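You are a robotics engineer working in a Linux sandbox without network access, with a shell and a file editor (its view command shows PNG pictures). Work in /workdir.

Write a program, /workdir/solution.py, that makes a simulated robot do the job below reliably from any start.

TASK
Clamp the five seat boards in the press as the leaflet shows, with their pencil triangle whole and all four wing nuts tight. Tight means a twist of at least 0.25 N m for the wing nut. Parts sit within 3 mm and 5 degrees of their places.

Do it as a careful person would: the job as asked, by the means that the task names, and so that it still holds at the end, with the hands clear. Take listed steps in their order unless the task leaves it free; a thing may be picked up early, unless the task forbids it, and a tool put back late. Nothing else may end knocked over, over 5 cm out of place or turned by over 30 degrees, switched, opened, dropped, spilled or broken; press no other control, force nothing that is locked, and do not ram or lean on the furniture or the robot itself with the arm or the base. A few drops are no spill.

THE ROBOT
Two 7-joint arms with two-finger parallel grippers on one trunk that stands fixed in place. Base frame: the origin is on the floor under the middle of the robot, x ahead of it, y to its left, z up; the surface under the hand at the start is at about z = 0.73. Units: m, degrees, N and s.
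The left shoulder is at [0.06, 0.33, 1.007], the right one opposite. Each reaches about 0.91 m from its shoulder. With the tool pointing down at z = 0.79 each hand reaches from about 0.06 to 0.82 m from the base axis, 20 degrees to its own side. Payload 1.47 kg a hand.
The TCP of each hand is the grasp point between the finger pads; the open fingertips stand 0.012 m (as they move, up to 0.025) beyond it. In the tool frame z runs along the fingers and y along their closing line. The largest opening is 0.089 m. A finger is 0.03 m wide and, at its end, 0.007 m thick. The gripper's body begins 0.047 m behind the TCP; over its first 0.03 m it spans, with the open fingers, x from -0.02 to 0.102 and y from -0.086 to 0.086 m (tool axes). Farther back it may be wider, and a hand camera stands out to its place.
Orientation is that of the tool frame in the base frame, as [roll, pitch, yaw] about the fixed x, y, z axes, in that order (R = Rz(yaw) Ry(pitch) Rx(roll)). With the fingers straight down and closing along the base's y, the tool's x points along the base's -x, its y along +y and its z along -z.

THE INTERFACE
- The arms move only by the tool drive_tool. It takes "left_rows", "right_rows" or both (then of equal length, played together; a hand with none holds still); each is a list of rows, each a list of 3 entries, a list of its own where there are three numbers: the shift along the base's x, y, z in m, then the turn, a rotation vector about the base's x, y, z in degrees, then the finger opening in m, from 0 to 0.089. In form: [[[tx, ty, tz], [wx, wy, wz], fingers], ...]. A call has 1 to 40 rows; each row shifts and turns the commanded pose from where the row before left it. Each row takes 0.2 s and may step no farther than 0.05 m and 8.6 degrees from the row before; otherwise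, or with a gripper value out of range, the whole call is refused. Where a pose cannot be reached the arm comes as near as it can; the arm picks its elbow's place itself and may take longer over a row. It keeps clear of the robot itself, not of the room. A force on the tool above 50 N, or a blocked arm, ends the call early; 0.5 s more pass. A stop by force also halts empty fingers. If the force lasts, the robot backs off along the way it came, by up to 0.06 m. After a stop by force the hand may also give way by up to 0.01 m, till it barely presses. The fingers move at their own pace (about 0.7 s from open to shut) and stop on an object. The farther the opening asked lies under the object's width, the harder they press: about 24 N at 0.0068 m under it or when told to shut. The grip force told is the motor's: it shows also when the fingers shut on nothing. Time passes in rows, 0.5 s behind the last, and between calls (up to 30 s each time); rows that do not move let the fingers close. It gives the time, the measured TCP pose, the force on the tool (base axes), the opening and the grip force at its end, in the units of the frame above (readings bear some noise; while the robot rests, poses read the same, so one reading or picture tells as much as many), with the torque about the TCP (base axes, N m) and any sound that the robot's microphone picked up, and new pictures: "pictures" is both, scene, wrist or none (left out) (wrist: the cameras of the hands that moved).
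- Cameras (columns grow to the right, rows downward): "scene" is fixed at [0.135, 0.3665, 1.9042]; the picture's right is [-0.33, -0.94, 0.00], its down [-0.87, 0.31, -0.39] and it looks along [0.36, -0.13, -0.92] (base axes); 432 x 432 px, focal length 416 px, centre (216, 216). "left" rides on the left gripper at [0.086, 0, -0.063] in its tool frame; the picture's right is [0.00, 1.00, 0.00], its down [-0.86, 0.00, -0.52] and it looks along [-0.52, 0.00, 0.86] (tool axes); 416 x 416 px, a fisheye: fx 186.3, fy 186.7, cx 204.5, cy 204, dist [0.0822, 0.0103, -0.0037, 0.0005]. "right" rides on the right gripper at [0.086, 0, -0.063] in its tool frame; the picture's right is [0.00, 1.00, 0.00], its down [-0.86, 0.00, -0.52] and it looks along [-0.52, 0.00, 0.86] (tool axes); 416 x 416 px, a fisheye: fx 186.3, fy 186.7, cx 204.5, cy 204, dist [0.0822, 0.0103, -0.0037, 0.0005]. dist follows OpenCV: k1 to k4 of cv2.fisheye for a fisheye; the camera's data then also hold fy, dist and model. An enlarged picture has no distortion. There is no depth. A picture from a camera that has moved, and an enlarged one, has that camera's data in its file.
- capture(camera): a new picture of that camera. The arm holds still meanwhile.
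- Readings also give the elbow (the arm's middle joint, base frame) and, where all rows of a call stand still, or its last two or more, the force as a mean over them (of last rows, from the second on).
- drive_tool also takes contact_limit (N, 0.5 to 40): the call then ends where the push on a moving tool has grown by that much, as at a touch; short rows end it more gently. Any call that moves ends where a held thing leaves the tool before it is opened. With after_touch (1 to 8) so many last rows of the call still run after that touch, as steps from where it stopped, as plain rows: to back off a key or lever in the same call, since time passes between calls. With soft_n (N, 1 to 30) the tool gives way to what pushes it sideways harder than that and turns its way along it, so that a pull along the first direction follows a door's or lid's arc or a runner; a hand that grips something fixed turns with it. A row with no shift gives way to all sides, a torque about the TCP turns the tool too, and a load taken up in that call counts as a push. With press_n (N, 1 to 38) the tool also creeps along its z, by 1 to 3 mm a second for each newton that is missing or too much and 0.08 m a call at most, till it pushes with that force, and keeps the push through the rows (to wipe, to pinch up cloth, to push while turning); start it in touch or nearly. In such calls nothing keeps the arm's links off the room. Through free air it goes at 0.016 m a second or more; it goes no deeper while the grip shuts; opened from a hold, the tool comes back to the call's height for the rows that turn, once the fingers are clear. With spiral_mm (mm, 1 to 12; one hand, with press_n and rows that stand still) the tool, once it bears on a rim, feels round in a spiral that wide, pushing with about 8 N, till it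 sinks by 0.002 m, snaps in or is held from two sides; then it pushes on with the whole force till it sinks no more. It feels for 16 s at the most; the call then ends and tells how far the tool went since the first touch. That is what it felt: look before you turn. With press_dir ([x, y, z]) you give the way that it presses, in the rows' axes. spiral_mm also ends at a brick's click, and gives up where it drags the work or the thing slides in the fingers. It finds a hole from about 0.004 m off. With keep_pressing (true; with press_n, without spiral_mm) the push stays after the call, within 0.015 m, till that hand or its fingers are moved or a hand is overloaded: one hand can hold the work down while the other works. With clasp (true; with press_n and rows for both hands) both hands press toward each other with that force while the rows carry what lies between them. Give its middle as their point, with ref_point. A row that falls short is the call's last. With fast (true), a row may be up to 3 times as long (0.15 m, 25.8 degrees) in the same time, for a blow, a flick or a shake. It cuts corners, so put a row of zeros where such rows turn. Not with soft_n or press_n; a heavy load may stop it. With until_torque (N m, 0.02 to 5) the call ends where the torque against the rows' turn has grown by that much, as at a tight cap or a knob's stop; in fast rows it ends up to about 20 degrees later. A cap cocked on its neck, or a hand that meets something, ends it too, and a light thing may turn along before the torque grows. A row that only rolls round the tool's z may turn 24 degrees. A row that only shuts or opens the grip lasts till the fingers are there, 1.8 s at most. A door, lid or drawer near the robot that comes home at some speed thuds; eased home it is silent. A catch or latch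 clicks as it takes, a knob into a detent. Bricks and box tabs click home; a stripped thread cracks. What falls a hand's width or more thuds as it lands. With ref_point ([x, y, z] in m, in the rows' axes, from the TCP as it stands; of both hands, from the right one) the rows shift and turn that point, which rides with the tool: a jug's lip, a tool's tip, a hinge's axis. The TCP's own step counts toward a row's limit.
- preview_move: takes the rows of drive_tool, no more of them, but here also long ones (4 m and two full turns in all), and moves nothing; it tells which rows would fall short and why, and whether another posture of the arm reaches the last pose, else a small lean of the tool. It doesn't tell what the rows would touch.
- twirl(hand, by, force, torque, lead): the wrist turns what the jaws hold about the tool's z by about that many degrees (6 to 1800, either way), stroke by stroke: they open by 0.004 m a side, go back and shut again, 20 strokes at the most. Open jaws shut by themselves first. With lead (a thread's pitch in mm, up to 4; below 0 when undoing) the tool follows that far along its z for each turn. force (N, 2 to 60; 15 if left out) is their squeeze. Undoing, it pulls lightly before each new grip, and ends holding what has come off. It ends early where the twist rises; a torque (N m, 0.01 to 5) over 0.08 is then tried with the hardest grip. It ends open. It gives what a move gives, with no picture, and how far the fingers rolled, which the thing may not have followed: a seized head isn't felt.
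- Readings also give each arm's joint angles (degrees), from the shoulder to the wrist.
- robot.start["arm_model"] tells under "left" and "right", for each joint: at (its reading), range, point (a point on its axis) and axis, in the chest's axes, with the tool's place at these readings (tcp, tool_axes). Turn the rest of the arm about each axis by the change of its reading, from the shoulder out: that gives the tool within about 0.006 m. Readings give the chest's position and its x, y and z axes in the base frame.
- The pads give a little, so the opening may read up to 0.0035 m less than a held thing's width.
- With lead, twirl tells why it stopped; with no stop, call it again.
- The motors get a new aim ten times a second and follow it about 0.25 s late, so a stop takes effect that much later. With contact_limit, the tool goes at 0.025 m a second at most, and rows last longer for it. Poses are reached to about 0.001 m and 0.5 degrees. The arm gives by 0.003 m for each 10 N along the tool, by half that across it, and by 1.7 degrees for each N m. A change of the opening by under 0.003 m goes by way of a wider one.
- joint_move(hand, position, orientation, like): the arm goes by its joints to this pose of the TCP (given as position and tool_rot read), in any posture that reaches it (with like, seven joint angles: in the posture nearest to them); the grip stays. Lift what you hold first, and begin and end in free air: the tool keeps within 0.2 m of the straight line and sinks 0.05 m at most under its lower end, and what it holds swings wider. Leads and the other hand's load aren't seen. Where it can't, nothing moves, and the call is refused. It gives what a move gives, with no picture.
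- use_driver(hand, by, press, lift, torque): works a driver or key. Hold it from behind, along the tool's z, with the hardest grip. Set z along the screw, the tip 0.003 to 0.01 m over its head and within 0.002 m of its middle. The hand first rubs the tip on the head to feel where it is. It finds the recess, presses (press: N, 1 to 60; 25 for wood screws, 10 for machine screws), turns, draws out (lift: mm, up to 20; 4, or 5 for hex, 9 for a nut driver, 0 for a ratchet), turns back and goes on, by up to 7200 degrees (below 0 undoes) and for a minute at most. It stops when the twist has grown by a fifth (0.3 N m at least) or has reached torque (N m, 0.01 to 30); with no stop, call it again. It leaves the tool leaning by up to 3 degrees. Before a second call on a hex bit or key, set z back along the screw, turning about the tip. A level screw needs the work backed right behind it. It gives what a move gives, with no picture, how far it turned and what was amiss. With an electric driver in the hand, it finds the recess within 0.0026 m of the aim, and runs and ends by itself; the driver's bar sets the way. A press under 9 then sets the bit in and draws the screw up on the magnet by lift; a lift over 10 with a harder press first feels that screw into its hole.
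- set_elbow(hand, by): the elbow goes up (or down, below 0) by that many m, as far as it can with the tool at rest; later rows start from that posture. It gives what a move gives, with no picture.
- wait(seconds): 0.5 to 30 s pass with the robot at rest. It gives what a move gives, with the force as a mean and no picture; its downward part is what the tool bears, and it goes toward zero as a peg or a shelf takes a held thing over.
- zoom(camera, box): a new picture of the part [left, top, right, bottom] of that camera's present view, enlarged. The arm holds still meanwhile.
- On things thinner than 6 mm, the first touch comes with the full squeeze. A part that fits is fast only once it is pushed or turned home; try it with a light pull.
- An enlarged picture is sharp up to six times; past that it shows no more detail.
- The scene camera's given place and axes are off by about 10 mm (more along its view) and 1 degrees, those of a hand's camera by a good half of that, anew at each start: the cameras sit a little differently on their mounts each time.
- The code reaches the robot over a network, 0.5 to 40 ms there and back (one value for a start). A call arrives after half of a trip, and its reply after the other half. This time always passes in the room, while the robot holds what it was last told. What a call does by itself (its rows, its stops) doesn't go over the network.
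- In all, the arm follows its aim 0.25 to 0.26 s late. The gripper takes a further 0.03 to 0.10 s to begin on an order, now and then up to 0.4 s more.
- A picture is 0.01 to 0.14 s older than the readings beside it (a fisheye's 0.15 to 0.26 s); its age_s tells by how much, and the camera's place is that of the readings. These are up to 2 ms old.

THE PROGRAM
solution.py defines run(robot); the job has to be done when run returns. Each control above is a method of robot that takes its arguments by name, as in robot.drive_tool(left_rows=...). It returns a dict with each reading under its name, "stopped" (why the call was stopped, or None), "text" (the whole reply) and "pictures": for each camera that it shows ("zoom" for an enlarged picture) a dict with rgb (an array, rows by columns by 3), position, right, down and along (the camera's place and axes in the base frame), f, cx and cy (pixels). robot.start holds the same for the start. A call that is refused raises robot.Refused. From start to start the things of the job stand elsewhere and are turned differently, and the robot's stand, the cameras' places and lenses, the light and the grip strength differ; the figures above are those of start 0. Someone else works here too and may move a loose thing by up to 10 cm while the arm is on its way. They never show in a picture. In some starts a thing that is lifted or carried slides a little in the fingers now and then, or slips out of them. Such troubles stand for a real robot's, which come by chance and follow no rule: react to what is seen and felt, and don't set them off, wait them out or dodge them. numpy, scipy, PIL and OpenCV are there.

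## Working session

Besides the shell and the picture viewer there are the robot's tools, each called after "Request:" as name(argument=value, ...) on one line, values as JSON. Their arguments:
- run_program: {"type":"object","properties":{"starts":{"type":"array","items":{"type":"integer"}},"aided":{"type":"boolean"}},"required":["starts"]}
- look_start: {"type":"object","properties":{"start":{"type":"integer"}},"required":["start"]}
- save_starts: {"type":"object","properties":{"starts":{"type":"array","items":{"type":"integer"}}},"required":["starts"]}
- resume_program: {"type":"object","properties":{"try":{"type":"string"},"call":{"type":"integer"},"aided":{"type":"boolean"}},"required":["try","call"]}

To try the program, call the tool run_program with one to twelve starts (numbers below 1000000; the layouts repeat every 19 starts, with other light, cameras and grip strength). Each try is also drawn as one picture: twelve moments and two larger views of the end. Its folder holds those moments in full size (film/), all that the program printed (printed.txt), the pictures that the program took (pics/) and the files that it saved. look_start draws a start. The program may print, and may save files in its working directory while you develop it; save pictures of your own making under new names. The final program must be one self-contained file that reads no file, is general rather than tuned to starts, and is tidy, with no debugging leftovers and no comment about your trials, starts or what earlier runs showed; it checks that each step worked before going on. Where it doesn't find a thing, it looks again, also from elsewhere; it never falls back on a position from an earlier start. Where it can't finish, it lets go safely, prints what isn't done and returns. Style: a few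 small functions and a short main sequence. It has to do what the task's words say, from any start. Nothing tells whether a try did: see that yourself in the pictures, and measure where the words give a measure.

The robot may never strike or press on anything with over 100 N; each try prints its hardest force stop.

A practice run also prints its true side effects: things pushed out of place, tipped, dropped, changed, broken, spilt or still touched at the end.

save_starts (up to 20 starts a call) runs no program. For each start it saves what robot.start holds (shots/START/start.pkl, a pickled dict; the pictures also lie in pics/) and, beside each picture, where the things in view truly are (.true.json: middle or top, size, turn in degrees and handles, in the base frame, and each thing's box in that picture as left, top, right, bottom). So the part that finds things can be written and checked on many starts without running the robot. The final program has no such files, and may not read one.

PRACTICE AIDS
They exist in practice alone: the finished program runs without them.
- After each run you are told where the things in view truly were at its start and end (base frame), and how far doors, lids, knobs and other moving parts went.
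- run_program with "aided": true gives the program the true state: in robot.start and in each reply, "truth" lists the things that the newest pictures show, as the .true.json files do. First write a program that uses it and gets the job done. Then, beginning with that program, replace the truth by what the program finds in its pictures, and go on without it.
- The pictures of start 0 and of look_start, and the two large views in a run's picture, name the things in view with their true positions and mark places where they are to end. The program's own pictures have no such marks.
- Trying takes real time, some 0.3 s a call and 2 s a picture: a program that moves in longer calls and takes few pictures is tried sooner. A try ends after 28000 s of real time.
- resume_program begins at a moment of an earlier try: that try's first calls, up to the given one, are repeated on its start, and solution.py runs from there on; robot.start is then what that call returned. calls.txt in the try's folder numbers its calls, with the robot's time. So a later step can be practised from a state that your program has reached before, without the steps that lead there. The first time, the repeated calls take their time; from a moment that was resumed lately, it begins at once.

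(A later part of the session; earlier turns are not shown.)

```bash
cd /workdir && cat src/f_work.py src/z_dev.py src/x_main.py
```

```text
# ---------------------------------------------------------------- taking and setting down

class Hold:
    """A part in a hand. `held` is the part's pose in the tool's frame."""

    def __init__(self, bench, plan):
        self.bench, self.hand, self.part, self.grip = bench, plan.hand, plan.part, plan.grip
        self.held = plan.grip.pose.inverse()

    @property
    def pose(self):
        return self.hand.pose @ self.held

    def tool_for(self, pose):
        return pose @ self.held.inverse()

    def check(self):
        if not self.grip.width * 0.5 < self.hand.width < self.grip.width + 0.004:
            raise Trouble(f"the {self.part.kind.name} is not in the fingers")

    def take(self):
        bench, hand, part, grip = self.bench, self.hand, self.part, self.grip
        bench.use(hand)
        travel(bench, hand, within_reach(hand, tool_at(part.pose, grip).shifted(0.05 * Z)), grip.opening)
        if not sighted(bench, hand, part, 0.008):
            raise Trouble(f"the {part.kind.name} is not where it was")
        goal = tool_at(part.pose, grip)
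        hand.settle(goal.shifted(0.02 * Z))
        if not hand.feel(goal, limit=4) and hand.pose.p[2] > goal.p[2] + 0.003:
            raise Trouble(f"something is in the way of the {part.kind.name}")
        before = part.pose
        if not sighted(bench, hand, part, 0.004) or np.linalg.norm(part.pose.p - before.p) > 0.003:
            raise Trouble(f"the {part.kind.name} has moved")
        if not hand.stopped:
            hand.settle(tool_at(part.pose, grip))
        hand.fingers(0)
        self.check()
        part.pose = flat(*part.pose.p, part.pose.yaw + grip.skew)
        sighted(bench, hand, part, 0.01 if grip.skew else 0.004)
        self.held = hand.pose.inverse() @ part.pose

    def look(self):
        """See whether the part has slid in the fingers, and note how it sits now."""
        self.check()
        hand, kind = self.hand, self.part.kind
        pinch = (fingertip(hand.width) - 0.005) * Z

        def sitting(n):
            return self.held.turned(turn(Y, n[2]), pinch).shifted((n[0], 0, n[1]))

        pose, score = locate(close_ups(hand, kind, self.pose), kind, lambda n: hand.pose @ sitting(n),
                             (0.008, 0.008, min(12, 1.2 / kind.size[0])))
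        seen = hand.pose.inverse() @ pose
        log('   in hand', round(score, 2), mm(seen.p - self.held.p), turn_between(self.held.R, seen.R).round(2), mm(self.held.p - self.grip.pose.inverse().p), flush_fit('hand'))
        if score > 0.55 and np.abs(seen(kind.skin) - self.held(kind.skin)).max() > 0.0012:
            self.held = seen

    def bring(self, pose, above=0.02):
        """Carry the part over this pose, see how it sits, and bring it exactly there."""
        travel(self.bench, self.hand, self.tool_for(pose.shifted(above * Z)), None, self.part,
               self.held.inverse())
        self.look()
        self.hand.settle(self.tool_for(pose))

    def lower(self, goal, limit, step=0.003):
        """Lower the part till it touches. Returns how far above the goal it is then."""
        self.hand.feel(self.tool_for(goal.shifted(-0.003 * Z)), limit=limit, step=step)
        self.check()
        log('   lowered', mm(self.pose.p - goal.p), self.hand.force)
        return self.pose.p[2] - goal.p[2]

    def release(self):
        self.part.pose = flat(*self.pose.p, self.pose.yaw)
        self.hand.fingers(release_opening(self.part.kind, self.grip))
        self.hand.move(within_reach(self.hand, self.hand.aim.shifted(0.03 * Z)))


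def set_down(hold, goal):
    hold.bring(goal.shifted(0.008 * Z))
    if hold.lower(goal, 3) > 0.006:
        raise Trouble(f"something lies under the {hold.part.kind.name}")
    hold.release()
    hold.part.pose = flat(*hold.part.pose.p[:2], TABLE, hold.part.pose.yaw)
    if not sighted(hold.bench, hold.hand, hold.part):
        raise Trouble(f"the {hold.part.kind.name} does not lie as it was set down")


def fingertips_at(bench, corner, headings, boxes, opening=0.0, along=(0, 0, 0), first=None):
    """A hand and an easy pose of it with the fingertips' lowest corner at this point."""
    hands = sorted(bench.hands, key=lambda hand: (hand is not first, np.linalg.norm(hand.shoulder - corner)))
    for pitches in ((0, 8, 16), (24, 32, 40, 47, 53, 58)):
        for hand, pitch in itertools.product(hands, pitches):
            for heading in headings(hand):
                back = 0.016 / (1 + pitch / 10) * X
                pose = flat(*corner, heading) @ tip_pose(-back, pitch, opening)
                ways = [pose, pose.shifted(along), pose.shifted(0.02 * Z)]
                if all(hand.reaches(way) and not blocked(way, [opening], boxes, 0.001).any() for way in ways):
                    return hand, pose
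    return None


def drag_plan(bench, part, boxes):
    """A hand, a pose on top of the part and a pull that draws it towards that hand's shoulder."""
    shoulder = min((hand.shoulder for hand in bench.hands), key=lambda p: np.linalg.norm(p - part.pose.p))
    pull = 0.05 * unit((shoulder - part.pose.p) * (1, 1, 0))
    room = np.maximum(part.kind.size / 2 - 0.012, 0) * (0.5, 1, 0)
    for step in np.arange(0, 0.06, 0.006):
        spot = part.pose(np.clip(step * unit(pull) @ part.pose.R, -room, room) + part.kind.size[2] * Z)
        way = fingertips_at(bench, spot, lambda hand: [hand.arm_bearing(spot)], boxes, 0.0, pull)
        if way:
            return *way, pull
    return None


def drag(bench, part, hand, pose, pull):
    """Draw a part that lies too far off to be gripped nearer, with the fingertips on its top."""
    bench.use(hand)
    travel(bench, hand, within_reach(hand, pose.shifted(0.04 * Z)), 0.0)
    before = part.pose
    if not sighted(bench, hand, part, 0.008):
        raise Trouble(f"the {part.kind.name} is not where it was")
    pose = pose.shifted(part.pose.p - before.p)
    hand.move(pose.shifted(0.008 * Z))
    hand.feel(pose.shifted(-0.004 * Z), limit=2, step=0.002)
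    log('   touch', mm(hand.pose.p - pose.p), hand.force)
    hand.drive([hand.aim] * 3 + hand.route(hand.aim.shifted(pull), step=0.006), press_n=7, press_dir=[0, 0, -1])
    log('   dragged', mm(hand.pose.p - pose.p), hand.force)
    hand.move(hand.aim.shifted(0.04 * Z))
    part.pose = part.pose.shifted(pull)
    if not sighted(bench, hand, part, 0.015):
        raise Trouble(f"the {part.kind.name} did not come along")


def relay(bench, plan):
    hold = Hold(bench, plan)
    hold.take()
    set_down(hold, plan.goal)


def bring_nearer(bench, part, finals, keep_off=(), depth=0):
    """Make one move that brings a part closer to being gripped. Returns whether there was one."""
    plan = relay_plan(bench, part, finals, keep_off)
    if plan:
        log('RELAY', desc(plan), show(plan.goal))
        relay(bench, plan)
        return True
    standing = bench.boxes(*bench.loose())
    others = [other for other in bench.loose() if other is not part]
    needed = [box for hand in bench.hands
              for grip in itertools.islice(picks(bench, hand, part, grips(part.kind), standing), 1)
              for box in hand_boxes(tool_at(part.pose, grip), grip.opening)]
    way = None if needed else drag_plan(bench, part, standing)
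    if way:
        needed = [box for s in (0, 0.5, 1) for box in hand_boxes(way[1].shifted(s * way[2]), 0.0)
                  + [part.kind.box(part.pose.shifted(s * way[2]))]]
    if not needed:
        return False
    blockers = [other for other in others if gaps(needed, [other.box])[0] < 0.005]
    if blockers:
        return depth < 3 and any(bring_nearer(bench, other, None, [*keep_off, *needed], depth + 1)
                                 for other in blockers)
    if way:
        log('DRAG', part.kind.name, show(part.pose), mm(way[2]), np.degrees(np.arccos(-way[1].R[2, 2])).round())
        drag(bench, part, *way)
    return bool(way)


def fetch(bench, kind, goals):
    """Get a part of this kind into a hand that can bring it to one of the goals."""
    finals = final_grips(bench, kind, goals)
    for _ in range(8):
        if not bench.loose(kind):
            find_parts(bench, [kind])
        plan = direct_plan(bench, bench.loose(kind), finals)
        if plan:
            log('TAKE', desc(plan), show(plan.goal))
            hold = Hold(bench, plan)
            hold.take()
            return hold, plan.goal
        nearest = sorted(bench.loose(kind), key=lambda part: min(
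            np.linalg.norm(part.pose.p - hand.shoulder) for hand in bench.hands))
        if not any(bring_nearer(bench, part, finals) for part in nearest):
            break
    raise Trouble(f"no {kind.name} is found within reach")


# ---------------------------------------------------------------- the steps of the leaflet

def press_for(bench, hand, pose):
    """A pose at the press, as this hand's own camera places the press."""
    return hand.press @ bench.press.inverse() @ pose


def lay_board(bench, index):
    kind = BOARDS[index]
    home = bench.press @ flat(0, TRAY[1] / 2 - sum(BOARD_WIDTHS[:index]) - kind.size[1] / 2, FLOOR)
    gap = 0.016 if kind is BOARDS[-1] else 0.024
    hold, goal = fetch(bench, kind, [home @ Pose(-gap * Y)])
    goal = press_for(bench, hold.hand, goal) @ Pose(-0.0008 * X)
    tilted = goal.turned(turn(-goal.R[:, 1], 4), goal(-0.11 * X)).shifted(0.003 * Z)
    hold.bring(tilted.shifted(0.006 * X + 0.014 * Z))
    way = [tilted.shifted(0.006 * X), tilted, goal.shifted(0.003 * Z)]
    if not hold.hand.feel(*map(hold.tool_for, way), limit=12, step=0.003) or hold.lower(goal, 4) > 0.002:
        raise Trouble(f"{kind.name} does not go into the tray")
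    hold.release()
    hold.part.pose = goal
    close_gap(bench, hold.part, home, hold.hand)


def close_gap(bench, part, home, hand):
    """Push a board in the tray to the left, against the wall or the board before it."""
    for _ in range(3):
        if not sighted(bench, hand, part, 0.004):
            raise Trouble(f"{part.kind.name} does not lie flat in the tray")
        gap = home.inverse()(part.pose.p)[1]
        log('   gap', mm(home.inverse()(part.pose.p)))
        if gap > -0.0012:
            part.placed = True
            return
        push = (0.005 - gap) * home.R[:, 1]
        tip = home((0, gap - part.kind.size[1] / 2 - 0.011, RIM - FLOOR + 0.002))
        hand, pose = fingertips_at(bench, tip, lambda hand: [home.yaw], bench.boxes(part), 0, push, hand)
        bench.use(hand)
        travel(bench, hand, pose.shifted(0.015 * Z), 0.0)
        hand.settle(pose.shifted(0.01 * Z))
        hand.feel(pose, pose.shifted(push + 0.002 * home.R[:, 1]), limit=9, step=0.002)
        log('   pushed', mm(hand.pose.p - pose.p - push), hand.force)
        hand.move(hand.aim.shifted(-0.003 * home.R[:, 1]), hand.aim.shifted(0.04 * Z - 0.003 * home.R[:, 1]),)
        hand.move(within_reach(hand, Pose(home.p + 0.07 * Z, hand.aim.R)), opening=0.07)
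        part.pose = home
    raise Trouble(f"{part.kind.name} does not slide home")


def set_wedge(bench):
    home = bench.press @ flat(0, (WEDGE.size[1] - TRAY[1]) / 2, FLOOR)
    hold, goal = fetch(bench, WEDGE, [home, home @ flat(0, 0, 0, 180)])
    goal = press_for(bench, hold.hand, goal)
    hold.bring(goal.shifted(0.024 * Z))
    if hold.lower(goal, 15, 0.002) > 0.0015:
        raise Trouble("the wedge does not go down")
    hold.release()
    hold.part.pose, hold.part.placed = goal, True
    sighted(bench, hold.hand, hold.part, 0.003)


def thread_on(hold, goal):
    """Bring the part's hole over the stud and lower it a little way on."""
    top = goal.shifted((TABLE + STUD_TOP - goal.p[2]) * Z)
    hold.bring(top.shifted(0.004 * Z))
    hand = hold.hand
    if hold.lower(top.shifted(-0.002 * Z), 2.5, 0.0015) > -0.001:
        hand.drive([hand.aim] * 3, press_n=8, press_dir=[0, 0, -1], spiral_mm=4)
        log('   spiral', mm(hold.pose.p - top.p), hand.force)
    if hold.pose.p[2] > top.p[2] - 0.003:
        raise Trouble(f"the {hold.part.kind.name} does not go over the stud")


def slip_over(bench, kind, goals):
    hold, goal = fetch(bench, kind, goals)
    goal = press_for(bench, hold.hand, goal)
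    thread_on(hold, goal)
    if hold.lower(hold.pose.shifted((goal.p[2] - hold.pose.p[2]) * Z), 6) > 0.002:
        raise Trouble(f"the {kind.name} sticks on the stud")
    hold.release()
    hold.part.pose, hold.part.placed = goal, True
    sighted(bench, hold.hand, hold.part, 0.003)


def lay_bar(bench, x):
    slip_over(bench, BAR, [bench.press @ flat(x, 0, FLOOR + 0.02, yaw) for yaw in (90, -90)])


def lay_washer(bench, stud):
    slip_over(bench, WASHER, [bench.press @ flat(*stud, FLOOR + 0.046, yaw) for yaw in range(0, 360, 10)])
# ---- development hooks
import pickle, time, traceback, os
np.set_printoptions(precision=4, suppress=True, linewidth=200)
DEV = dict(calls=0, clock=0, truth={}, bench=None, views=[])
LOGF = open('log.txt', 'w')
def log(*a):
    print(f"[{DEV['calls']} {DEV['clock']:.0f}s]", *a, file=LOGF, flush=True)
class Spy:
    def __init__(self, robot):
        self.r = robot; self.start = robot.start; self.Refused = robot.Refused
    def __getattr__(self, name):
        f = getattr(self.r, name)
        def call(**k):
            out = f(**k); DEV['calls'] += 1; DEV['clock'] = out.get('clock', DEV['clock'])
            T = out.get('truth')
            if T: DEV['last'] = T['things'] if isinstance(T, dict) else T
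            if out.get('stopped'): log('   stop:', out['stopped'])
            for key in out:
                if 'sound' in key and out[key]: log('   sound:', out[key])
            return out
        return call
def mm(v): return np.round(np.asarray(v) * 1000, 1).tolist()
def show(p): return f"{mm(p.p)} yaw {p.yaw:.1f} tilt {np.degrees(np.arccos(min(1, abs(p.R[2, 2])))):.1f}"
def drawn(v, shape, pose, boxes=()):
    im = v.rgb.copy()
    e = pose(shape.edges(pose.inverse()(v.eye))); e = e[v.sees(e, boxes).all(1)]
    for a, b in v.project(e):
        cv2.line(im, tuple(((a * .75 + b * .25) * 16).astype(int)), tuple(((a * .25 + b * .75) * 16).astype(int)), (255, 0, 255), 1, cv2.LINE_AA, 4)
    return im
def save_fit(tag, views, kind, pose, score, boxes=()):
    os.makedirs('fits', exist_ok=True)
    im = np.hstack([drawn(v, kind.shape, pose, boxes) for v in views])
    cv2.imwrite(f"fits/{DEV['calls']:04d}_{tag}_{kind.name.replace(' ', '')}_{score:.2f}.jpg", im[..., ::-1])
def hook(name, after):
    f = globals()[name]
    def g(*a, **k):
        out = f(*a, **k); after(out, *a, **k); return out
    globals()[name] = g
def _located(out, views, kind, model, spans, boxes=()):
    DEV['views'].append((DEV['calls'], views, kind, out, boxes))
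hook('locate', _located)
def flush_fit(tag):
    if DEV['views']:
        c, views, kind, out, boxes = max([v for v in DEV['views'] if v[2] is DEV['views'][-1][2]], key=lambda v: v[3][1])
        save_fit(tag, views, kind, *out, boxes); DEV['views'].clear()
        return f'{kind.name} {out[1]:.2f} {show(out[0])}'
hook('examine', lambda out, bench, hand, kind, pose: log('examine', flush_fit('ex')))
hook('sighted', lambda out, bench, hand, part, *a, **k: log('sighted', out, flush_fit('si')))
hook('calibrate', lambda out, bench, hand, press: log('calibrate', hand.name, round(out, 2), show(hand.press), mm(hand.mount)))
hook('survey', lambda out, bench, hand, spot, heading=0: log('survey', hand.name, spot, heading, len(bench.parts)))
def dump(bench, name):
    state = dict(parts=[(p.kind.name, p.pose.p, p.pose.R, p.placed) for p in bench.parts],
                 fixtures=[(b.pose.p, b.pose.R, b.half) for b in bench.fixtures], press=(bench.press.p, bench.press.R),
                 hands=[(h.mount, h.press.p, h.press.R, h.shoulder, h.lens.__dict__ | dict(tool=(h.lens.tool.p, h.lens.tool.R))) for h in bench.hands], calls=DEV['calls'])
    os.makedirs('state', exist_ok=True); pickle.dump(state, open(f'state/{name}.pkl', 'wb'))
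def desc(p):
    g = p.grip
    return f"{p.part.kind.name} {p.hand.name} pitch {np.degrees(np.arcsin(g.pose.R[2,0])):.0f} at {mm(g.pose.p)} open {g.opening:.3f} skew {g.skew} from {show(p.part.pose)}"
def restore(robot, path):
    s = pickle.load(open(path, 'rb')); start = dict(robot.start)
    first = pickle.load(open('/workdir/shots/0/start.pkl', 'rb'))
    start['arm_model'] = first['arm_model']; start['pictures'] = first['pictures']; start.setdefault('chest position', first['chest position'])
    spy = Spy(robot); spy.start = start
    b = Bench(spy); DEV['calls'] = s['calls']; b.press = Pose(*s['press'])
    b.fixtures = [Box(Pose(p, R), -h, h) for p, R, h in s['fixtures']]
    kinds = {k.name: k for k in STOCK}
    for n, p, R, placed in s['parts']:
        b.parts.append(Part(kinds[n], Pose(p, R))); b.parts[-1].placed = placed
    for h, (m, p, R, sh, lens) in zip(b.hands, s['hands']):
        h.mount, h.press, h.shoulder = m, Pose(p, R), sh
        h.lens.__dict__.update(lens); h.lens.tool = Pose(*lens['tool']); h.opening = min(h.width, WIDE_OPEN)
    return b
def run(robot):
    bench = Bench(Spy(robot))
    try:
        get_bearings(bench)
        find_parts(bench, STOCK)
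        steps = [(lay_board, i) for i in range(5)] + [(set_wedge,)] + [(lay_bar, x) for x in (0.075, -0.075)] + [(lay_washer, s) for s in STUDS]
        for k, (step, *args) in enumerate(steps):
            dump(bench, f'step{k}'); log('STEP', k, step.__name__)
            step(bench, *args)
        dump(bench, 'step12')
        print('done', DEV['clock'])
    except Exception as e:
        log(traceback.format_exc()); print('ERR', e)
```

Request:
run_program(starts=[0,12])

```text
start 0: the program ran to its end; ended at 184 s after 179 calls; force stops 0; side effects: none; picture: runs/010_start0/film.png
truly, at the start (base frame, m): seat board middle [0.654, 0.53, 0.74], turned 6.0 degrees; seat board middle [0.807, 0.587, 0.74], turned -3.0 degrees; seat board middle [0.404, 0.156, 0.74], turned -169.0 degrees; seat board middle [0.726, 0.535, 0.74], turned 180.0 degrees; seat board middle [0.467, 0.523, 0.74], turned -125.0 degrees; wedge block middle [0.908, -0.218, 0.753], turned 23.0 degrees; clamping bar middle [0.657, -0.031, 0.743], turned 0.0 degrees; clamping bar middle [0.74, -0.094, 0.743], turned 3.0 degrees; thick washer middle [0.759, -0.163, 0.734], turned 165.0 degrees; thick washer middle [0.454, -0.012, 0.734], turned -164.0 degrees; thick washer middle [0.42, -0.174, 0.734], turned -110.0 degrees; thick washer middle [0.584, -0.332, 0.734], turned -67.0 degrees; wing nut middle [0.333, -0.017, 0.741], turned 95.0 degrees; wing nut middle [0.61, -0.252, 0.741], turned -63.0 degrees; wing nut middle [0.492, -0.127, 0.741], turned 174.0 degrees; wing nut middle [0.398, -0.236, 0.741], turned 53.0 degrees
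truly, at the end (base frame, m): seat board middle [0.645, 0.298, 0.762], turned -90.0 degrees; seat board middle [0.762, 0.574, 0.74], turned 0.0 degrees; seat board middle [0.404, 0.156, 0.74], turned -169.0 degrees; seat board middle [0.42, 0.36, 0.74], turned 30.0 degrees; seat board middle [0.438, 0.592, 0.74], turned -124.0 degrees; wedge block middle [0.908, -0.218, 0.753], turned 23.0 degrees; clamping bar middle [0.657, -0.031, 0.743], turned 0.0 degrees; clamping bar middle [0.74, -0.094, 0.743], turned 3.0 degrees; thick washer middle [0.759, -0.163, 0.734], turned 165.0 degrees; thick washer middle [0.454, -0.012, 0.734], turned -164.0 degrees; thick washer middle [0.42, -0.174, 0.734], turned -110.0 degrees; thick washer middle [0.584, -0.332, 0.734], turned -67.0 degrees; wing nut middle [0.333, -0.017, 0.741], turned 95.0 degrees; wing nut middle [0.61, -0.252, 0.741], turned -63.0 degrees; wing nut middle [0.492, -0.127, 0.741], turned 174.0 degrees; wing nut middle [0.398, -0.236, 0.741], turned 53.0 degrees
ERR the left hand falls short of its goal

start 12: the program ran to its end; ended at 377 s after 393 calls; force stops 0; side effects: none; picture: runs/010_start12/film.png
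truly, at the start (base frame, m): seat board middle [0.667, 0.481, 0.74], turned 0.0 degrees; seat board middle [0.871, 0.561, 0.74], turned 131.0 degrees; seat board middle [0.431, 0.468, 0.74], turned 11.0 degrees; seat board middle [0.733, 0.472, 0.74], turned 180.0 degrees; seat board middle [0.577, 0.498, 0.74], turned -1.0 degrees; wedge block middle [0.584, -0.365, 0.753], turned 8.0 degrees; clamping bar middle [0.459, 0.15, 0.743], turned -85.0 degrees; clamping bar middle [0.665, -0.128, 0.743], turned 1.0 degrees; thick washer middle [0.423, -0.392, 0.734], turned 16.0 degrees; thick washer middle [0.653, -0.269, 0.734], turned 161.0 degrees; thick washer middle [0.499, -0.272, 0.734], turned -50.0 degrees; thick washer middle [0.789, -0.065, 0.734], turned 56.0 degrees; wing nut middle [0.306, -0.001, 0.741], turned 41.0 degrees; wing nut middle [0.728, -0.343, 0.741], turned 143.0 degrees; wing nut middle [0.447, -0.153, 0.741], turned -174.0 degrees; wing nut middle [0.451, -0.062, 0.741], turned -150.0 degrees
truly, at the end (base frame, m): seat board middle [0.645, 0.248, 0.762], turned -90.0 degrees; seat board middle [0.645, 0.206, 0.762], turned -90.0 degrees; seat board middle [0.645, 0.162, 0.762], turned -90.0 degrees; seat board middle [0.645, 0.116, 0.762], turned -90.0 degrees; seat board middle [0.644, 0.074, 0.762], turned -90.0 degrees; wedge block middle [0.63, -0.326, 0.745], turned 6.0 degrees; clamping bar middle [0.459, 0.15, 0.743], turned -85.0 degrees; clamping bar middle [0.665, -0.128, 0.743], turned 1.0 degrees; thick washer middle [0.423, -0.392, 0.734], turned 16.0 degrees; thick washer middle [0.653, -0.269, 0.734], turned 161.0 degrees; thick washer middle [0.499, -0.272, 0.734], turned -50.0 degrees; thick washer middle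 [0.789, -0.065, 0.734], turned 56.0 degrees; wing nut middle [0.306, -0.001, 0.741], turned 41.0 degrees; wing nut middle [0.728, -0.343, 0.741], turned 143.0 degrees; wing nut middle [0.447, -0.153, 0.741], turned -174.0 degrees; wing nut middle [0.451, -0.062, 0.741], turned -150.0 degrees
ERR the right hand was stopped: stopped in row 7 (right hand): the held thing left the tool; the commanded pose is now the measured one
```

```bash
cd /workdir && grep -v examine runs/010_start0/log.txt | cut -c1-220; echo ==========; grep -v examine runs/010_start12/log.txt | cut -c1-220
```

```text
[26 35s] calibrate left 0.9 [645.3, 196.4, 730.0] yaw 0.1 tilt 0.0 [-1.5, -48.4, -101.2, 3.1, -10.1, -7.9]
[50 65s] calibrate right 0.88 [645.2, 196.4, 730.0] yaw -0.1 tilt 0.0 [1.7, -43.9, -88.9, 2.4, -1.4, -8.8]
[58 73s] survey left (0.76, 0.52) 0 3
[63 78s] survey left (0.45, 0.42) 0 5
[75 85s] survey right (0.45, -0.28) 0 12
[78 92s] sighted True wing nut 0.80 [610.1, -252.1, 730.0] yaw 117.5 tilt 0.0
[82 92s] survey right (0.78, -0.28) 0 16
[82 92s] STEP 0 lay_board
[82 92s] TAKE board 1 left pitch 0 at [0.0, 0.0, 30.7] open 0.066 skew 0 from [655.0, 530.0, 730.0] yaw 96.4 tilt 0.0 [645.2, 273.4, 750.0] yaw 0.1 tilt 0.0
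[87 101s] sighted True board 1 0.86 [653.7, 528.5, 730.0] yaw 96.2 tilt 0.0
[95 106s] sighted True board 1 0.66 [654.7, 528.9, 730.0] yaw 96.4 tilt 0.0
[103 112s] sighted True board 1 0.67 [655.4, 529.0, 730.0] yaw 96.5 tilt 0.0
[107 116s]    in hand 0.89 [0.5, 0.0, 1.0] [ 0.    0.68 -0.  ] [0.2, 0.7, -0.7] board 1 0.89 [652.5, 273.6, 794.6] yaw 0.1 tilt 4.5
[113 124s]    stop: stopped in row 4 (left hand): the force on the tool changed by as much as was asked; the commanded pose now lies on the row's line, as far along as the tool got
[113 124s]    lowered [0.5, 0.2, 1.1] [ 1.4 -1.   0.4]
[118 126s] sighted True board 1 1.00 [645.2, 273.8, 750.0] yaw 0.1 tilt 0.0
[118 126s]    gap [-0.1, -23.5, 0.0]
[124 136s]    pushed [0.5, -0.2, 0.8] [ 0.7 -3.2  0.7]
[129 139s] sighted True board 1 1.00 [645.3, 297.1, 750.0] yaw 0.1 tilt 0.0
[129 139s]    gap [0.2, -0.3, 0.0]
[129 139s] STEP 1 lay_board
[129 139s] RELAY board 4 left pitch 0 at [-0.0, -0.0, 31.6] open 0.058 skew 0 from [727.3, 535.7, 730.0] yaw -90.1 tilt 0.0 [420.0, 360.0, 730.0] yaw 120.0 tilt 0.0
[133 143s] sighted True board 4 0.64 [725.7, 534.3, 730.0] yaw -90.2 tilt 0.0
[141 149s] sighted True board 4 0.73 [727.2, 534.5, 730.0] yaw -90.1 tilt 0.0
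[149 154s] sighted True board 4 0.72 [726.9, 534.5, 730.0] yaw -89.9 tilt 0.0
[153 160s]    in hand 0.94 [0.7, 0.0, 2.2] [-0.   -0.14 -0.  ] [-0.8, 0.1, 0.1] board 4 0.94 [420.5, 361.7, 756.6] yaw 119.8 tilt 0.1
[158 166s]    lowered [0.0, 0.5, -1.9] [ 0.4 -0.9 -0.7]
[163 168s] sighted True board 4 0.78 [420.4, 360.6, 730.0] yaw 119.7 tilt 0.0
[163 168s] DRAG board 2 [807.9, 586.5, 730.0] yaw 87.3 tilt 0.0 [-47.3, -16.2, 0.0] 24.0
[167 172s] sighted True board 2 0.79 [808.1, 587.5, 730.0] yaw 87.3 tilt 0.0
[169 175s]    stop: stopped in row 6 (left hand): the force on the tool changed by as much as was asked; the commanded pose now lies on the row's line, as far along as the tool got
[169 175s]    touch [-0.0, -1.0, -0.3] [ 0.5 -0.8  0.8]
[170 178s]    dragged [-45.3, -15.3, -0.4] [3.9 1.3 5.7]
[174 179s] sighted True board 2 0.77 [763.5, 572.2, 730.0] yaw 90.2 tilt 0.0
[174 179s] RELAY board 2 left pitch 24 at [-15.5, 0.0, 36.5] open 0.054 skew 0 from [763.5, 572.2, 730.0] yaw 90.2 tilt 0.0 [620.0, 520.0, 730.0] yaw -30.0 tilt 0.0
[178 183s] sighted True board 2 0.70 [762.1, 573.1, 730.0] yaw 90.3 tilt 0.0
[179 184s] Traceback (most recent call last):
  File "solution.py", line 1407, in run
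    step(bench, *args)
    ~~~~^^^^^^^^^^^^^^
  File "solution.py", line 1246, in lay_board
    hold, goal = fetch(bench, kind, [home @ Pose(-gap * Y)])
                 ~~~~~^^^^^^^^^^^^^^^^^^^^^^^^^^^^^^^^^^^^^^
  File "solution.py", line 1230, in fetch
    if not any(bring_nearer(bench, part, finals) for part in nearest):
           ~~~^^^^^^^^^^^^^^^^^^^^^^^^^^^^^^^^^^^^^^^^^^^^^^^^^^^^^^^
  File "solution.py", line 1230, in <genexpr>
    if not any(bring_nearer(bench, part, finals) for part in nearest):
               ~~~~~~~~~~~~^^^^^^^^^^^^^^^^^^^^^
  File "solution.py", line 1193, in bring_nearer
    relay(bench, plan)
    ~~~~~^^^^^^^^^^^^^
  File "solution.py", line 1184, in relay
    hold.take()
    ~~~~~~~~~^^
  File "solution.py", line 1076, in take
    hand.settle(goal.shifted(0.02 * Z))
    ~~~~~~~~~~~^^^^^^^^^^^^^^^^^^^^^^^^
  File "solution.py", line 300, in settle
    raise Trouble(f"the {self.name} hand falls short of its goal")
<run_path>.Trouble: the left hand falls short of its goal

==========
[23 34s] calibrate left 0.93 [644.8, 146.4, 730.0] yaw 0.0 tilt 0.0 [5.0, -42.3, -100.4, -1.2, -3.4, -1.2]
[48 64s] calibrate right 0.89 [644.9, 146.5, 730.0] yaw -0.0 tilt 0.0 [0.6, -41.7, -107.6, 1.6, -2.8, -2.4]
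[57 72s] survey left (0.76, 0.52) 0 5
[60 77s] sighted True board 5 0.93 [576.4, 497.4, 730.0] yaw 89.4 tilt 0.0
[61 77s] sighted True board 3 0.97 [431.1, 468.4, 730.0] yaw 101.0 tilt 0.0
[63 77s] survey left (0.45, 0.42) 0 6
[76 83s] survey right (0.45, -0.28) 0 14
[79 90s] sighted True wing nut 0.76 [728.8, -342.6, 730.0] yaw 143.2 tilt 0.0
[80 90s] sighted True washer 1.00 [653.3, -268.9, 730.0] yaw -25.8 tilt 0.0
[82 90s] survey right (0.78, -0.28) 0 15
[85 94s] sighted True bar 1.00 [459.0, 150.0, 730.0] yaw 94.6 tilt 0.0
[86 94s] sighted True wing nut 0.89 [305.6, -0.6, 730.0] yaw -139.2 tilt 0.0
[87 94s] sighted True wing nut 0.80 [450.7, -61.0, 730.0] yaw 30.4 tilt 0.0
[88 94s] sighted True wing nut 0.73 [446.4, -151.5, 730.0] yaw -173.5 tilt 0.0
[89 94s] survey right (0.4, 0.03) 0 15
[93 102s] sighted True board 4 1.00 [733.3, 471.8, 730.0] yaw -89.9 tilt 0.0
[94 102s] sighted True board 1 1.00 [667.0, 480.7, 730.0] yaw 90.4 tilt 0.0
[95 102s] sighted True board 2 0.77 [870.5, 560.8, 730.0] yaw -138.5 tilt 0.0
[97 102s] survey left (0.8, 0.48000000000000004) 80 15
[100 105s] sighted True board 5 0.58 [575.8, 497.0, 730.0] yaw 89.5 tilt 0.0
[101 105s] sighted True board 3 0.95 [430.9, 467.3, 730.0] yaw 101.0 tilt 0.0
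[102 105s] survey left (0.49, 0.38) 80 15
[106 113s] sighted True wedge 1.00 [584.0, -364.9, 730.0] yaw 97.7 tilt 0.0
[107 113s] sighted True wing nut 0.82 [446.1, -152.5, 730.0] yaw -173.5 tilt 0.0
[108 113s] sighted True washer 1.00 [651.9, -268.9, 730.0] yaw -37.2 tilt 0.0
[109 113s] sighted True washer 1.00 [498.6, -271.2, 730.0] yaw -25.9 tilt 0.0
[110 113s] sighted True washer 0.80 [423.0, -390.8, 730.0] yaw -26.0 tilt 0.0
[111 113s] survey right (0.49, -0.32) 80 15
[114 116s] sighted True wing nut 0.79 [727.8, -342.9, 730.0] yaw 143.5 tilt 0.0
[115 116s] sighted True washer 1.00 [652.4, -269.3, 730.0] yaw -48.6 tilt 0.0
[117 116s] survey right (0.8200000000000001, -0.32) 80 16
[117 116s] STEP 0 lay_board
[117 116s] TAKE board 1 left pitch 0 at [0.0, 0.0, 30.7] open 0.057 skew 0 from [667.0, 480.7, 730.0] yaw 90.4 tilt 0.0 [644.8, 223.4, 750.0] yaw 0.0 tilt 0.0
[122 124s] sighted True board 1 0.85 [667.5, 481.0, 730.0] yaw 90.4 tilt 0.0
[130 129s] sighted True board 1 0.67 [667.6, 480.7, 730.0] yaw 90.4 tilt 0.0
[138 134s] sighted True board 1 0.68 [669.5, 481.0, 730.0] yaw 90.6 tilt 0.0
[142 139s]    in hand 0.85 [0.3, 0.0, 1.0] [-0.    0.47  0.  ] [0.2, 0.8, -0.6] board 1 0.85 [650.5, 224.0, 790.8] yaw 0.1 tilt 4.3
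[148 147s]    stop: stopped in row 4 (left hand): the force on the tool changed by as much as was asked; the commanded pose now lies on the row's line, as far along as the tool got
[148 147s]    lowered [1.2, -0.7, 1.2] [ 0.1 -0.2  0.2]
[153 149s] sighted True board 1 0.87 [646.2, 223.1, 750.0] yaw -0.2 tilt 0.0
[153 149s]    gap [1.5, -24.3, 0.0]
[159 159s]    pushed [-0.9, -0.2, 0.8] [ 1.2 -5.7  1.2]
[164 161s] sighted True board 1 1.00 [645.7, 250.5, 750.0] yaw 0.1 tilt 0.0
[164 161s]    gap [0.9, 3.1, 0.0]
[164 161s] STEP 1 lay_board
[164 161s] RELAY board 2 left pitch 40 at [5.7, -0.0, 36.7] open 0.054 skew 0 from [870.5, 560.8, 730.0] yaw -138.5 tilt 0.0 [380.0, 240.0, 730.0] yaw -90.0 tilt 0.0
[167 164s] sighted True board 2 0.97 [869.8, 561.1, 730.0] yaw -138.4 tilt 0.0
[174 170s] sighted True board 2 1.00 [871.5, 560.0, 730.0] yaw -138.1 tilt 0.0
[181 175s] sighted True board 2 0.98 [871.5, 559.6, 730.0] yaw -138.4 tilt 0.0
[184 180s]    in hand 1.0 [-0.9, 0.0, 3.7] [-0.    0.56 -0.  ] [-0.2, -0.0, -0.2] board 2 1.00 [378.7, 242.4, 754.1] yaw -90.0 tilt 0.8
[189 185s]    lowered [-0.0, 0.2, -2.7] [ 0.4  0.  -1. ]
[193 187s] sighted True board 2 1.00 [380.3, 238.3, 730.0] yaw -89.9 tilt 0.0
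[193 187s] TAKE board 2 left pitch 0 at [0.0, 0.0, 32.1] open 0.054 skew 0 from [380.3, 238.3, 730.0] yaw -89.9 tilt 0.0 [644.8, 181.4, 750.0] yaw 0.0 tilt 0.0
[197 193s] sighted True board 2 0.79 [380.3, 239.0, 730.0] yaw -89.9 tilt 0.0
[205 199s] sighted True board 2 0.74 [379.7, 239.2, 730.0] yaw -90.2 tilt 0.0
[213 204s] sighted True board 2 0.74 [379.9, 239.5, 730.0] yaw -90.1 tilt 0.0
[217 208s]    in hand 1.0 [0.2, 0.0, 1.3] [ 0.    0.25 -0.  ] [0.2, 0.3, 0.0] board 2 1.00 [649.7, 182.0, 794.7] yaw 0.0 tilt 4.4
[223 216s]    stop: stopped in row 3 (left hand): the force on the tool changed by as much as was asked; the commanded pose now lies on the row's line, as far along as the tool got
[223 216s]    lowered [0.6, -0.2, 0.7] [-0.4  0.5  0.4]
[228 218s] sighted True board 2 0.76 [644.7, 180.1, 750.0] yaw 0.1 tilt 0.0
[228 218s]    gap [-0.1, -25.4, 0.0]
[234 228s]    pushed [-0.4, -0.5, 0.5] [ 0.8 -3.6 -0.4]
[239 230s] sighted True board 2 0.87 [644.8, 209.0, 750.0] yaw 0.4 tilt 0.0
[239 230s]    gap [-0.0, 3.6, 0.0]
[239 230s] STEP 2 lay_board
[239 230s] TAKE board 3 left pitch 0 at [0.0, 0.0, 30.1] open 0.070 skew 0 from [430.9, 467.3, 730.0] yaw 101.0 tilt 0.0 [644.8, 137.4, 750.0] yaw 0.0 tilt 0.0
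[243 235s] sighted True board 3 0.77 [431.0, 467.5, 730.0] yaw 101.0 tilt 0.0
[251 240s] sighted True board 3 0.79 [431.7, 467.4, 730.0] yaw 101.3 tilt 0.0
[259 246s] sighted True board 3 0.63 [431.7, 467.1, 730.0] yaw 101.5 tilt 0.0
[263 250s]    in hand 0.91 [0.8, 0.0, 2.2] [ 0.   -0.29 -0.  ] [0.6, 0.4, 0.0] board 3 0.91 [651.1, 136.9, 791.8] yaw -0.0 tilt 3.7
[269 258s]    stop: stopped in row 4 (left hand): the force on the tool changed by as much as was asked; the commanded pose now lies on the row's line, as far along as the tool got
[269 258s]    lowered [0.2, -0.2, -0.1] [ 1.   0.4 -0.3]
[274 260s] sighted True board 3 1.00 [644.2, 137.3, 750.0] yaw -0.6 tilt 0.0
[274 260s]    gap [-0.7, -24.1, 0.0]
[280 271s]    pushed [-1.2, -0.5, 0.3] [-0.1 -3.4  4. ]
[285 273s] sighted True board 3 1.00 [644.4, 161.0, 750.0] yaw 0.2 tilt 0.0
[285 273s]    gap [-0.5, -0.4, 0.0]
[285 273s] STEP 3 lay_board
[285 273s] TAKE board 4 left pitch 0 at [0.0, 0.0, 31.6] open 0.058 skew 0 from [733.3, 471.8, 730.0] yaw -89.9 tilt 0.0 [644.9, 91.4, 750.0] yaw 0.0 tilt 0.0
[289 277s] sighted True board 4 0.78 [733.5, 472.4, 730.0] yaw -89.9 tilt 0.0
[297 282s] sighted True board 4 0.85 [733.5, 472.0, 730.0] yaw -89.9 tilt 0.0
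[305 288s] sighted True board 4 0.57 [733.2, 472.0, 730.0] yaw -89.4 tilt 0.0
[309 292s]    in hand 0.93 [0.9, -0.0, 2.6] [-0.   -0.57 -0.  ] [0.2, 0.1, 0.3] board 4 0.93 [651.0, 91.9, 792.4] yaw -0.1 tilt 3.4
[315 300s]    lowered [0.4, -1.1, -0.3] [ 3.3 -0.3  1.5]
[320 302s] sighted True board 4 0.87 [644.4, 89.4, 750.0] yaw -0.5 tilt 0.0
[320 302s]    gap [-0.5, -26.0, 0.0]
[326 313s]    pushed [-0.8, -0.2, 0.4] [ 0.7 -3.1  1. ]
[331 315s] sighted True board 4 1.00 [644.3, 114.9, 750.0] yaw 0.1 tilt 0.0
[331 315s]    gap [-0.6, -0.5, 0.0]
[331 315s] STEP 4 lay_board
[331 315s] TAKE board 5 left pitch 0 at [0.0, 0.0, 36.2] open 0.062 skew 0 from [575.8, 497.0, 730.0] yaw 89.5 tilt 0.0 [644.9, 57.4, 750.0] yaw 0.0 tilt 0.0
[335 319s] sighted True board 5 0.64 [575.7, 497.5, 730.0] yaw 89.3 tilt 0.0
[343 324s] sighted True board 5 0.71 [576.9, 498.0, 730.0] yaw 89.4 tilt 0.0
[351 330s] sighted True board 5 0.73 [575.6, 497.7, 730.0] yaw 89.2 tilt 0.0
[355 334s]    in hand 1.0 [0.4, -0.0, 1.7] [-0.   -0.12  0.  ] [-1.0, -0.2, 0.1] board 5 1.00 [650.1, 57.3, 791.9] yaw -0.1 tilt 4.0
[361 342s]    stop: stopped in row 4 (left hand): the force on the tool changed by as much as was asked; the commanded pose now lies on the row's line, as far along as the tool got
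[361 342s]    lowered [-0.3, 0.1, 0.2] [-0.2  0.4 -0.5]
[366 344s] sighted True board 5 0.79 [644.6, 55.9, 750.0] yaw -0.2 tilt 0.0
[366 344s]    gap [-0.3, -17.5, 0.0]
[372 354s]    pushed [0.5, -0.1, 0.5] [ 0.2 -4.2  1.5]
[377 357s] sighted True board 5 0.87 [643.6, 73.3, 750.0] yaw -0.1 tilt 0.0
[377 357s]    gap [-1.2, -0.1, 0.0]
[377 357s] STEP 5 set_wedge
[377 357s] TAKE wedge right pitch 0 at [-0.0, -0.0, 52.4] open 0.048 skew 0 from [584.0, -364.9, 730.0] yaw 97.7 tilt 0.0 [644.9, 36.4, 750.0] yaw -180.0 tilt 0.0
[380 364s] sighted True wedge 1.00 [584.8, -365.7, 730.0] yaw 97.8 tilt 0.0
[386 370s] sighted True wedge 0.87 [584.4, -365.4, 730.0] yaw 97.8 tilt 0.0
[392 375s] sighted True wedge 0.94 [585.1, -365.2, 730.0] yaw 98.2 tilt 0.0
[393 377s]    stop: stopped in row 7 (right hand): the held thing left the tool; the commanded pose is now the measured one
[393 377s] Traceback (most recent call last):
  File "solution.py", line 1407, in run
    step(bench, *args)
    ~~~~^^^^^^^^^^^^^^
  File "solution.py", line 1286, in set_wedge
    hold.bring(goal.shifted(0.024 * Z))
    ~~~~~~~~~~^^^^^^^^^^^^^^^^^^^^^^^^^
  File "solution.py", line 1108, in bring
    travel(self.bench, self.hand, self.tool_for(pose.shifted(above * Z)), None, self.part,
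    ~~~~~~^^^^^^^^^^^^^^^^^^^^^^^^^^^^^^^^^^^^^^^^^^^^^^^^^^^^^^^^^^^^^^^^^^^^^^^^^^^^^^^^
           self.held.inverse())
           ^^^^^^^^^^^^^^^^^^^^
  File "solution.py", line 741, in travel
    hand.move(*way, goal, opening=opening)
    ~~~~~~~~~^^^^^^^^^^^^^^^^^^^^^^^^^^^^^
  File "solution.py", line 292, in move
    raise Trouble(f"the {self.name} hand was stopped: {self.stopped}")
<run_path>.Trouble: the right hand was stopped: stopped in row 7 (right hand): the held thing left the tool; the commanded pose is now the measured one
```

View /workdir/runs/010_start12/film.png

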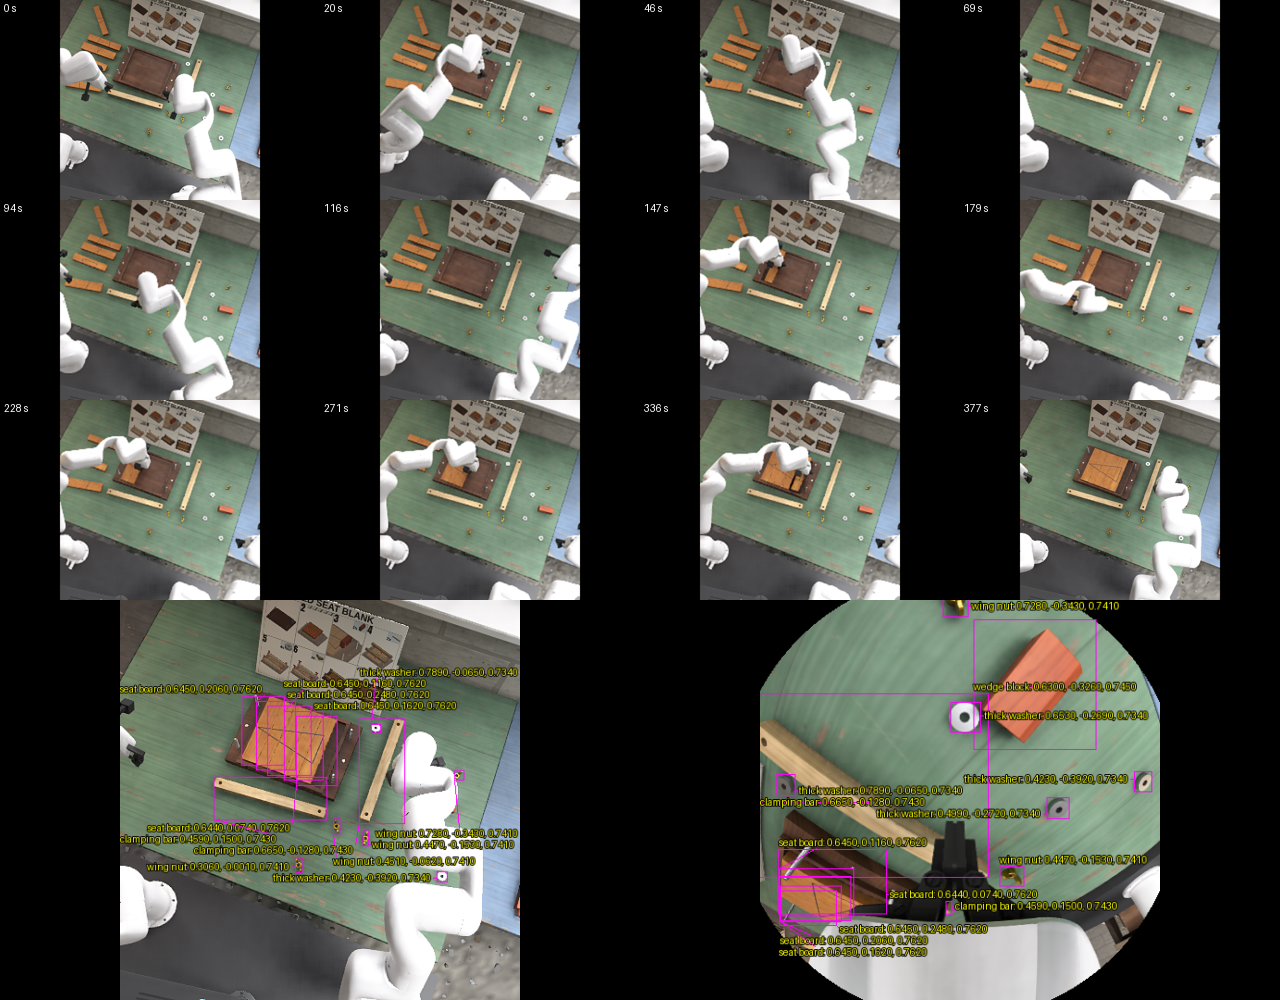

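```bash
cd /workdir && tail -n 6 runs/010_start0/calls.txt | cut -c1-900; echo; tail -n 4 runs/010_start12/calls.txt | cut -c1-1500; cat off.py; cat t_cal.py; cat src/x1.py
```

```text
174 178.8 s zoom
175 182.8 s drive_tool
176 182.8 s capture
177 182.9 s zoom
178 182.9 s zoom
179 184.1 s drive_tool

390 373.8 s drive_tool
391 375.1 s drive_tool
392 375.1 s zoom
393 377.1 s drive_tool
import pickle, sys, glob, time
import numpy as np, cv2
from PIL import Image
np.set_printoptions(precision=4, suppress=True, linewidth=160)
def build(parts):
    src=''.join(open(f'/workdir/src/{p}.py').read()+'\n\n' for p in parts)
    return src
def load(run, ns):
    C,LOG=pickle.load(open(f'/workdir/runs/{run}/log.pkl','rb'))
    V=[]
    for d in LOG:
        v=ns['View'].__new__(ns['View']); v.__dict__.update(d); v.tool=ns['Pose'](*d['tool']); V.append(v)
        if run.startswith('008'): v.centre=v.centre-0.25
    return C,V
def grid(ims,cols,out='m.png',size=None):
    if size: ims=[cv2.resize(i,(size,size),interpolation=cv2.INTER_AREA) for i in ims]
    h=max(i.shape[0] for i in ims); w=max(i.shape[1] for i in ims)
    M=np.zeros((h*((len(ims)+cols-1)//cols),w*cols,3),np.uint8)
    for k,i in enumerate(ims):
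        if i.ndim==2: i=np.dstack([i]*3)
        M[(k//cols)*h:(k//cols)*h+i.shape[0],(k%cols)*w:(k%cols)*w+i.shape[1]]=i
    Image.fromarray(M).save(out)
RUNS=[f'008_start{s}' for s in (4,7,11,13,16,17,21,25,27,33)]
from off import *
exec(build(['a_base','b_shapes','c_map']))
def draw(v,shape,pose,boxes=(),s=2,col=(255,0,255)):
    im=cv2.resize(v.rgb,None,fx=s,fy=s,interpolation=cv2.INTER_CUBIC)
    e=pose(shape.edges(pose.inverse()(v.eye))); e=e[v.sees(e,boxes).all(1)]
    for a,b in (v.project(e)+0.5)*s-0.5:
        cv2.line(im,tuple(((a*.75+b*.25)*16).astype(int)),tuple(((a*.25+b*.75)*16).astype(int)),col,1,cv2.LINE_AA,4)
    return im
def spot_press(view,near,half):
    layout=Map(view,near,half,FLOOR+0.003)
    red,blue=layout.tint[...,0],layout.tint[...,1]
    score,yaw=layout.match(np.clip((red-0.15)/0.2,0,1)*(blue>-0.2),PLATE[0]+0.004,PLATE[1],np.arange(-6,7,1.0))
    best=np.unravel_index(score.argmax(),score.shape)
    return flat(*layout.points[best][:2],yaw=yaw[best]),score[best]
def calibrate(wide,more,close,mount,press):
    spans=np.array([0.006,0.006,0.01]+[0.012]*3+[0.03,0.03,2])
    def model(n):
        for v in wide+more+close: v.mount(mount+n[:6])
        return sliding(press)(n[6:])
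    n,s0,_=refine(wide+more,PRESS_OUTLINE,model,np.zeros(9),spans,(0.03,0.02,0.012,0.008))
    n0=n.copy(); sc=s0
    n,s1,_=refine(wide+more,PRESS,model,n,spans,(0.004,0.003,0.002))
    n1=n.copy()
    n,s2,c=refine(wide+more+close,PRESS,model,n,spans,(0.002,0.001))
    print('   ',np.round(sc,2),((n0-n)[[0,1,2,6,7]]*1000).round(1),((n1-n)[[0,1,2,6,7]]*1000).round(1),round(s1,2),round(s2,2),c)
    return mount+n[:6],model(n)
if __name__=='__main__':
  out={}
  for r in RUNS:
    C,V=load(r,globals()); out[r]={}
    for h in ('left','right'):
        t=time.time()
        wide=[v for v in V if v.hand==h and v.tag=='cal']; close=[v for v in V if v.hand==h and v.tag=='stud']
        more=[v for v in V if v.hand==h and v.tag in('survey','press')]
        m,P=calibrate(wide,more,close,wide[0].mount0,flat(*C))
        print(r,h,((m-wide[0].mount0)*1000).round(1),(P.p[:2]*1000).round(2),round(P.yaw,2),round(time.time()-t,1))
        out[r][h]=(m,P.p,P.yaw)
  pickle.dump(out,open('cal.pkl','wb'))
import numpy as np, pickle, time, os
from scipy.spatial.transform import Rotation as Rot
np.set_printoptions(precision=2,suppress=True,linewidth=170)
DOWN=Rot.from_euler('x',180,degrees=True)
def frame(az,lean=(0,0)):
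    return Rot.from_rotvec([lean[0],lean[1],0],degrees=True)*Rot.from_euler('z',az,degrees=True)*DOWN
def split(R):
    z=R.apply([0,0,1]); ax=np.cross([0,0,-1],z); s=np.linalg.norm(ax)
    lean=ax/(s+1e-12)*np.degrees(np.arctan2(s,-z[2]))
    x=(Rot.from_rotvec(lean,degrees=True).inv()*R).apply([1,0,0])
    return np.degrees(np.arctan2(x[1],x[0])),lean[:2]
class H:
    def __init__(s,robot,h):
        s.robot=robot;s.h=h;s.log=[];s.w=0.089; s.az=-180 if h=="left" else 180; s.take(robot.start if h+"_position" in robot.start else robot.wait(seconds=0.5))
    def take(s,r):
        s.r=r;h=s.h
        s.p=np.array(r[h+'_position']); s.R=Rot.from_euler('xyz', r[h+'_tool_rot'], degrees=True)
        az,s.lean=split(s.R); s.az+=(az-s.az+180)%360-180
    def rows(s,rows,**kw):
        s.take(s.robot.drive_tool(**{s.h+'_rows':rows},**kw)); return s.r
    def go(s,p,az=None,lean=(0,0),w=None,step=0.04,rest=1,quiet=False,**kw):
        az=s.az if az is None else az
        if w is not None: s.w=w
        p=np.array(p,float);lean=np.array(lean,float)
        n=int(max(1,np.ceil(np.linalg.norm(p-s.p)/step),np.ceil((abs(az-s.az)+np.linalg.norm(lean-s.lean))/8)))
        Rs=[frame(s.az+(az-s.az)*k/n,s.lean+(lean-s.lean)*k/n) for k in range(n+1)]
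        rows=[[list((p-s.p)/n),list((Rs[k+1]*Rs[k].inv()).as_rotvec(degrees=True)),s.w] for k in range(n)]+[[[0,0,0],[0,0,0],s.w]]*rest
        for k in range(0,len(rows),40):
            s.az+=sum(r[1][2] for r in rows[k:k+40])
            s.rows(rows[k:k+40],**kw)
        if not quiet: print(s.h,'go',p*1000,az,lean,'err',(s.p-p)*1000,(s.R*frame(az,lean).inv()).as_rotvec(degrees=True),s.r[s.h+'_joint angles'],s.r['stopped'],s.r['clock'])
    def pic(s,box=None,tag=''):
        r=s.robot.capture(camera=s.h) if box is None else s.robot.zoom(camera=s.h,box=[float(b) for b in box])
        p=r['pictures'][s.h if box is None else 'zoom']
        s.log.append((s.h,tag,p,{k:v for k,v in s.r.items() if k.startswith(s.h)}))
    def pix(s,X):
        q=s.R.inv().apply(np.array(X)-s.p)-[0.086,0,-0.063]
        c=np.array([q[1],q@[-0.856,0,-0.517],q@[-0.517,0,0.856]])
        r=np.hypot(c[0],c[1]);th=np.arctan2(r,c[2]); return np.array([204.5,204])+186.5*th*(1+0.0822*th**2+0.01*th**4)*c[:2]/r
    def zoom(s,X,half,tag=''):
        u,v=np.clip(s.pix(X),half,416-half); s.pic([u-half,v-half,u+half,v+half],tag)
    def show(s,tag=''):
        r=s.r;h=s.h
        print(' ',tag,s.p*1000,'az %.1f'%s.az,s.lean,'w',r[h+'_width'],r[h+'_gripper_force'],'F',r[h+'_ft_force'],'T',r[h+'_wrist_torque'],r['stopped'],r['clock'],[l for l in r['text'].split('\n') if not l.startswith(('left_','right_','chest','clock','left joints','right joints','truth'))])
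    def grip(s,w):
        s.w=w; s.rows([[[0,0,0],[0,0,0],w]]); 
    def touch(s,d,lim=3,step=0.002,**kw):
        d=np.array(d,float); n=int(min(40,np.ceil(np.linalg.norm(d)/step)))
        s.rows([[list(d/n),[0,0,0],s.w]]*n,contact_limit=lim,**kw)
    def scene(s,X,half,tag=''):
        p=s.robot.start['pictures'].get('scene') or s.robot.capture(camera='scene')['pictures']['scene']; d=np.array(X)-p['position']
        u,v=np.clip(np.array([d@p['right'],d@p['down']])/(d@p['along'])*p['f']+[p['cx'],p['cy']],half,432-half)
        r=s.robot.zoom(camera='scene',box=[float(b) for b in (u-half,v-half,u+half,v+half)]); s.log.append(('scene',tag,r['pictures']['zoom'],dict(p=s.p)))
    def truth(s,name,near=None):
        T=s.robot.capture(camera=s.h).get('truth'); T=T['things'] if isinstance(T,dict) else T
        T=[t for t in T if name in t['name']]
        if not T: print('   truth none'); return
        t=min(T,key=lambda t:np.linalg.norm(np.array(t['centre'])-(s.p if near is None else near)))
        print('   truth',t); return t
```

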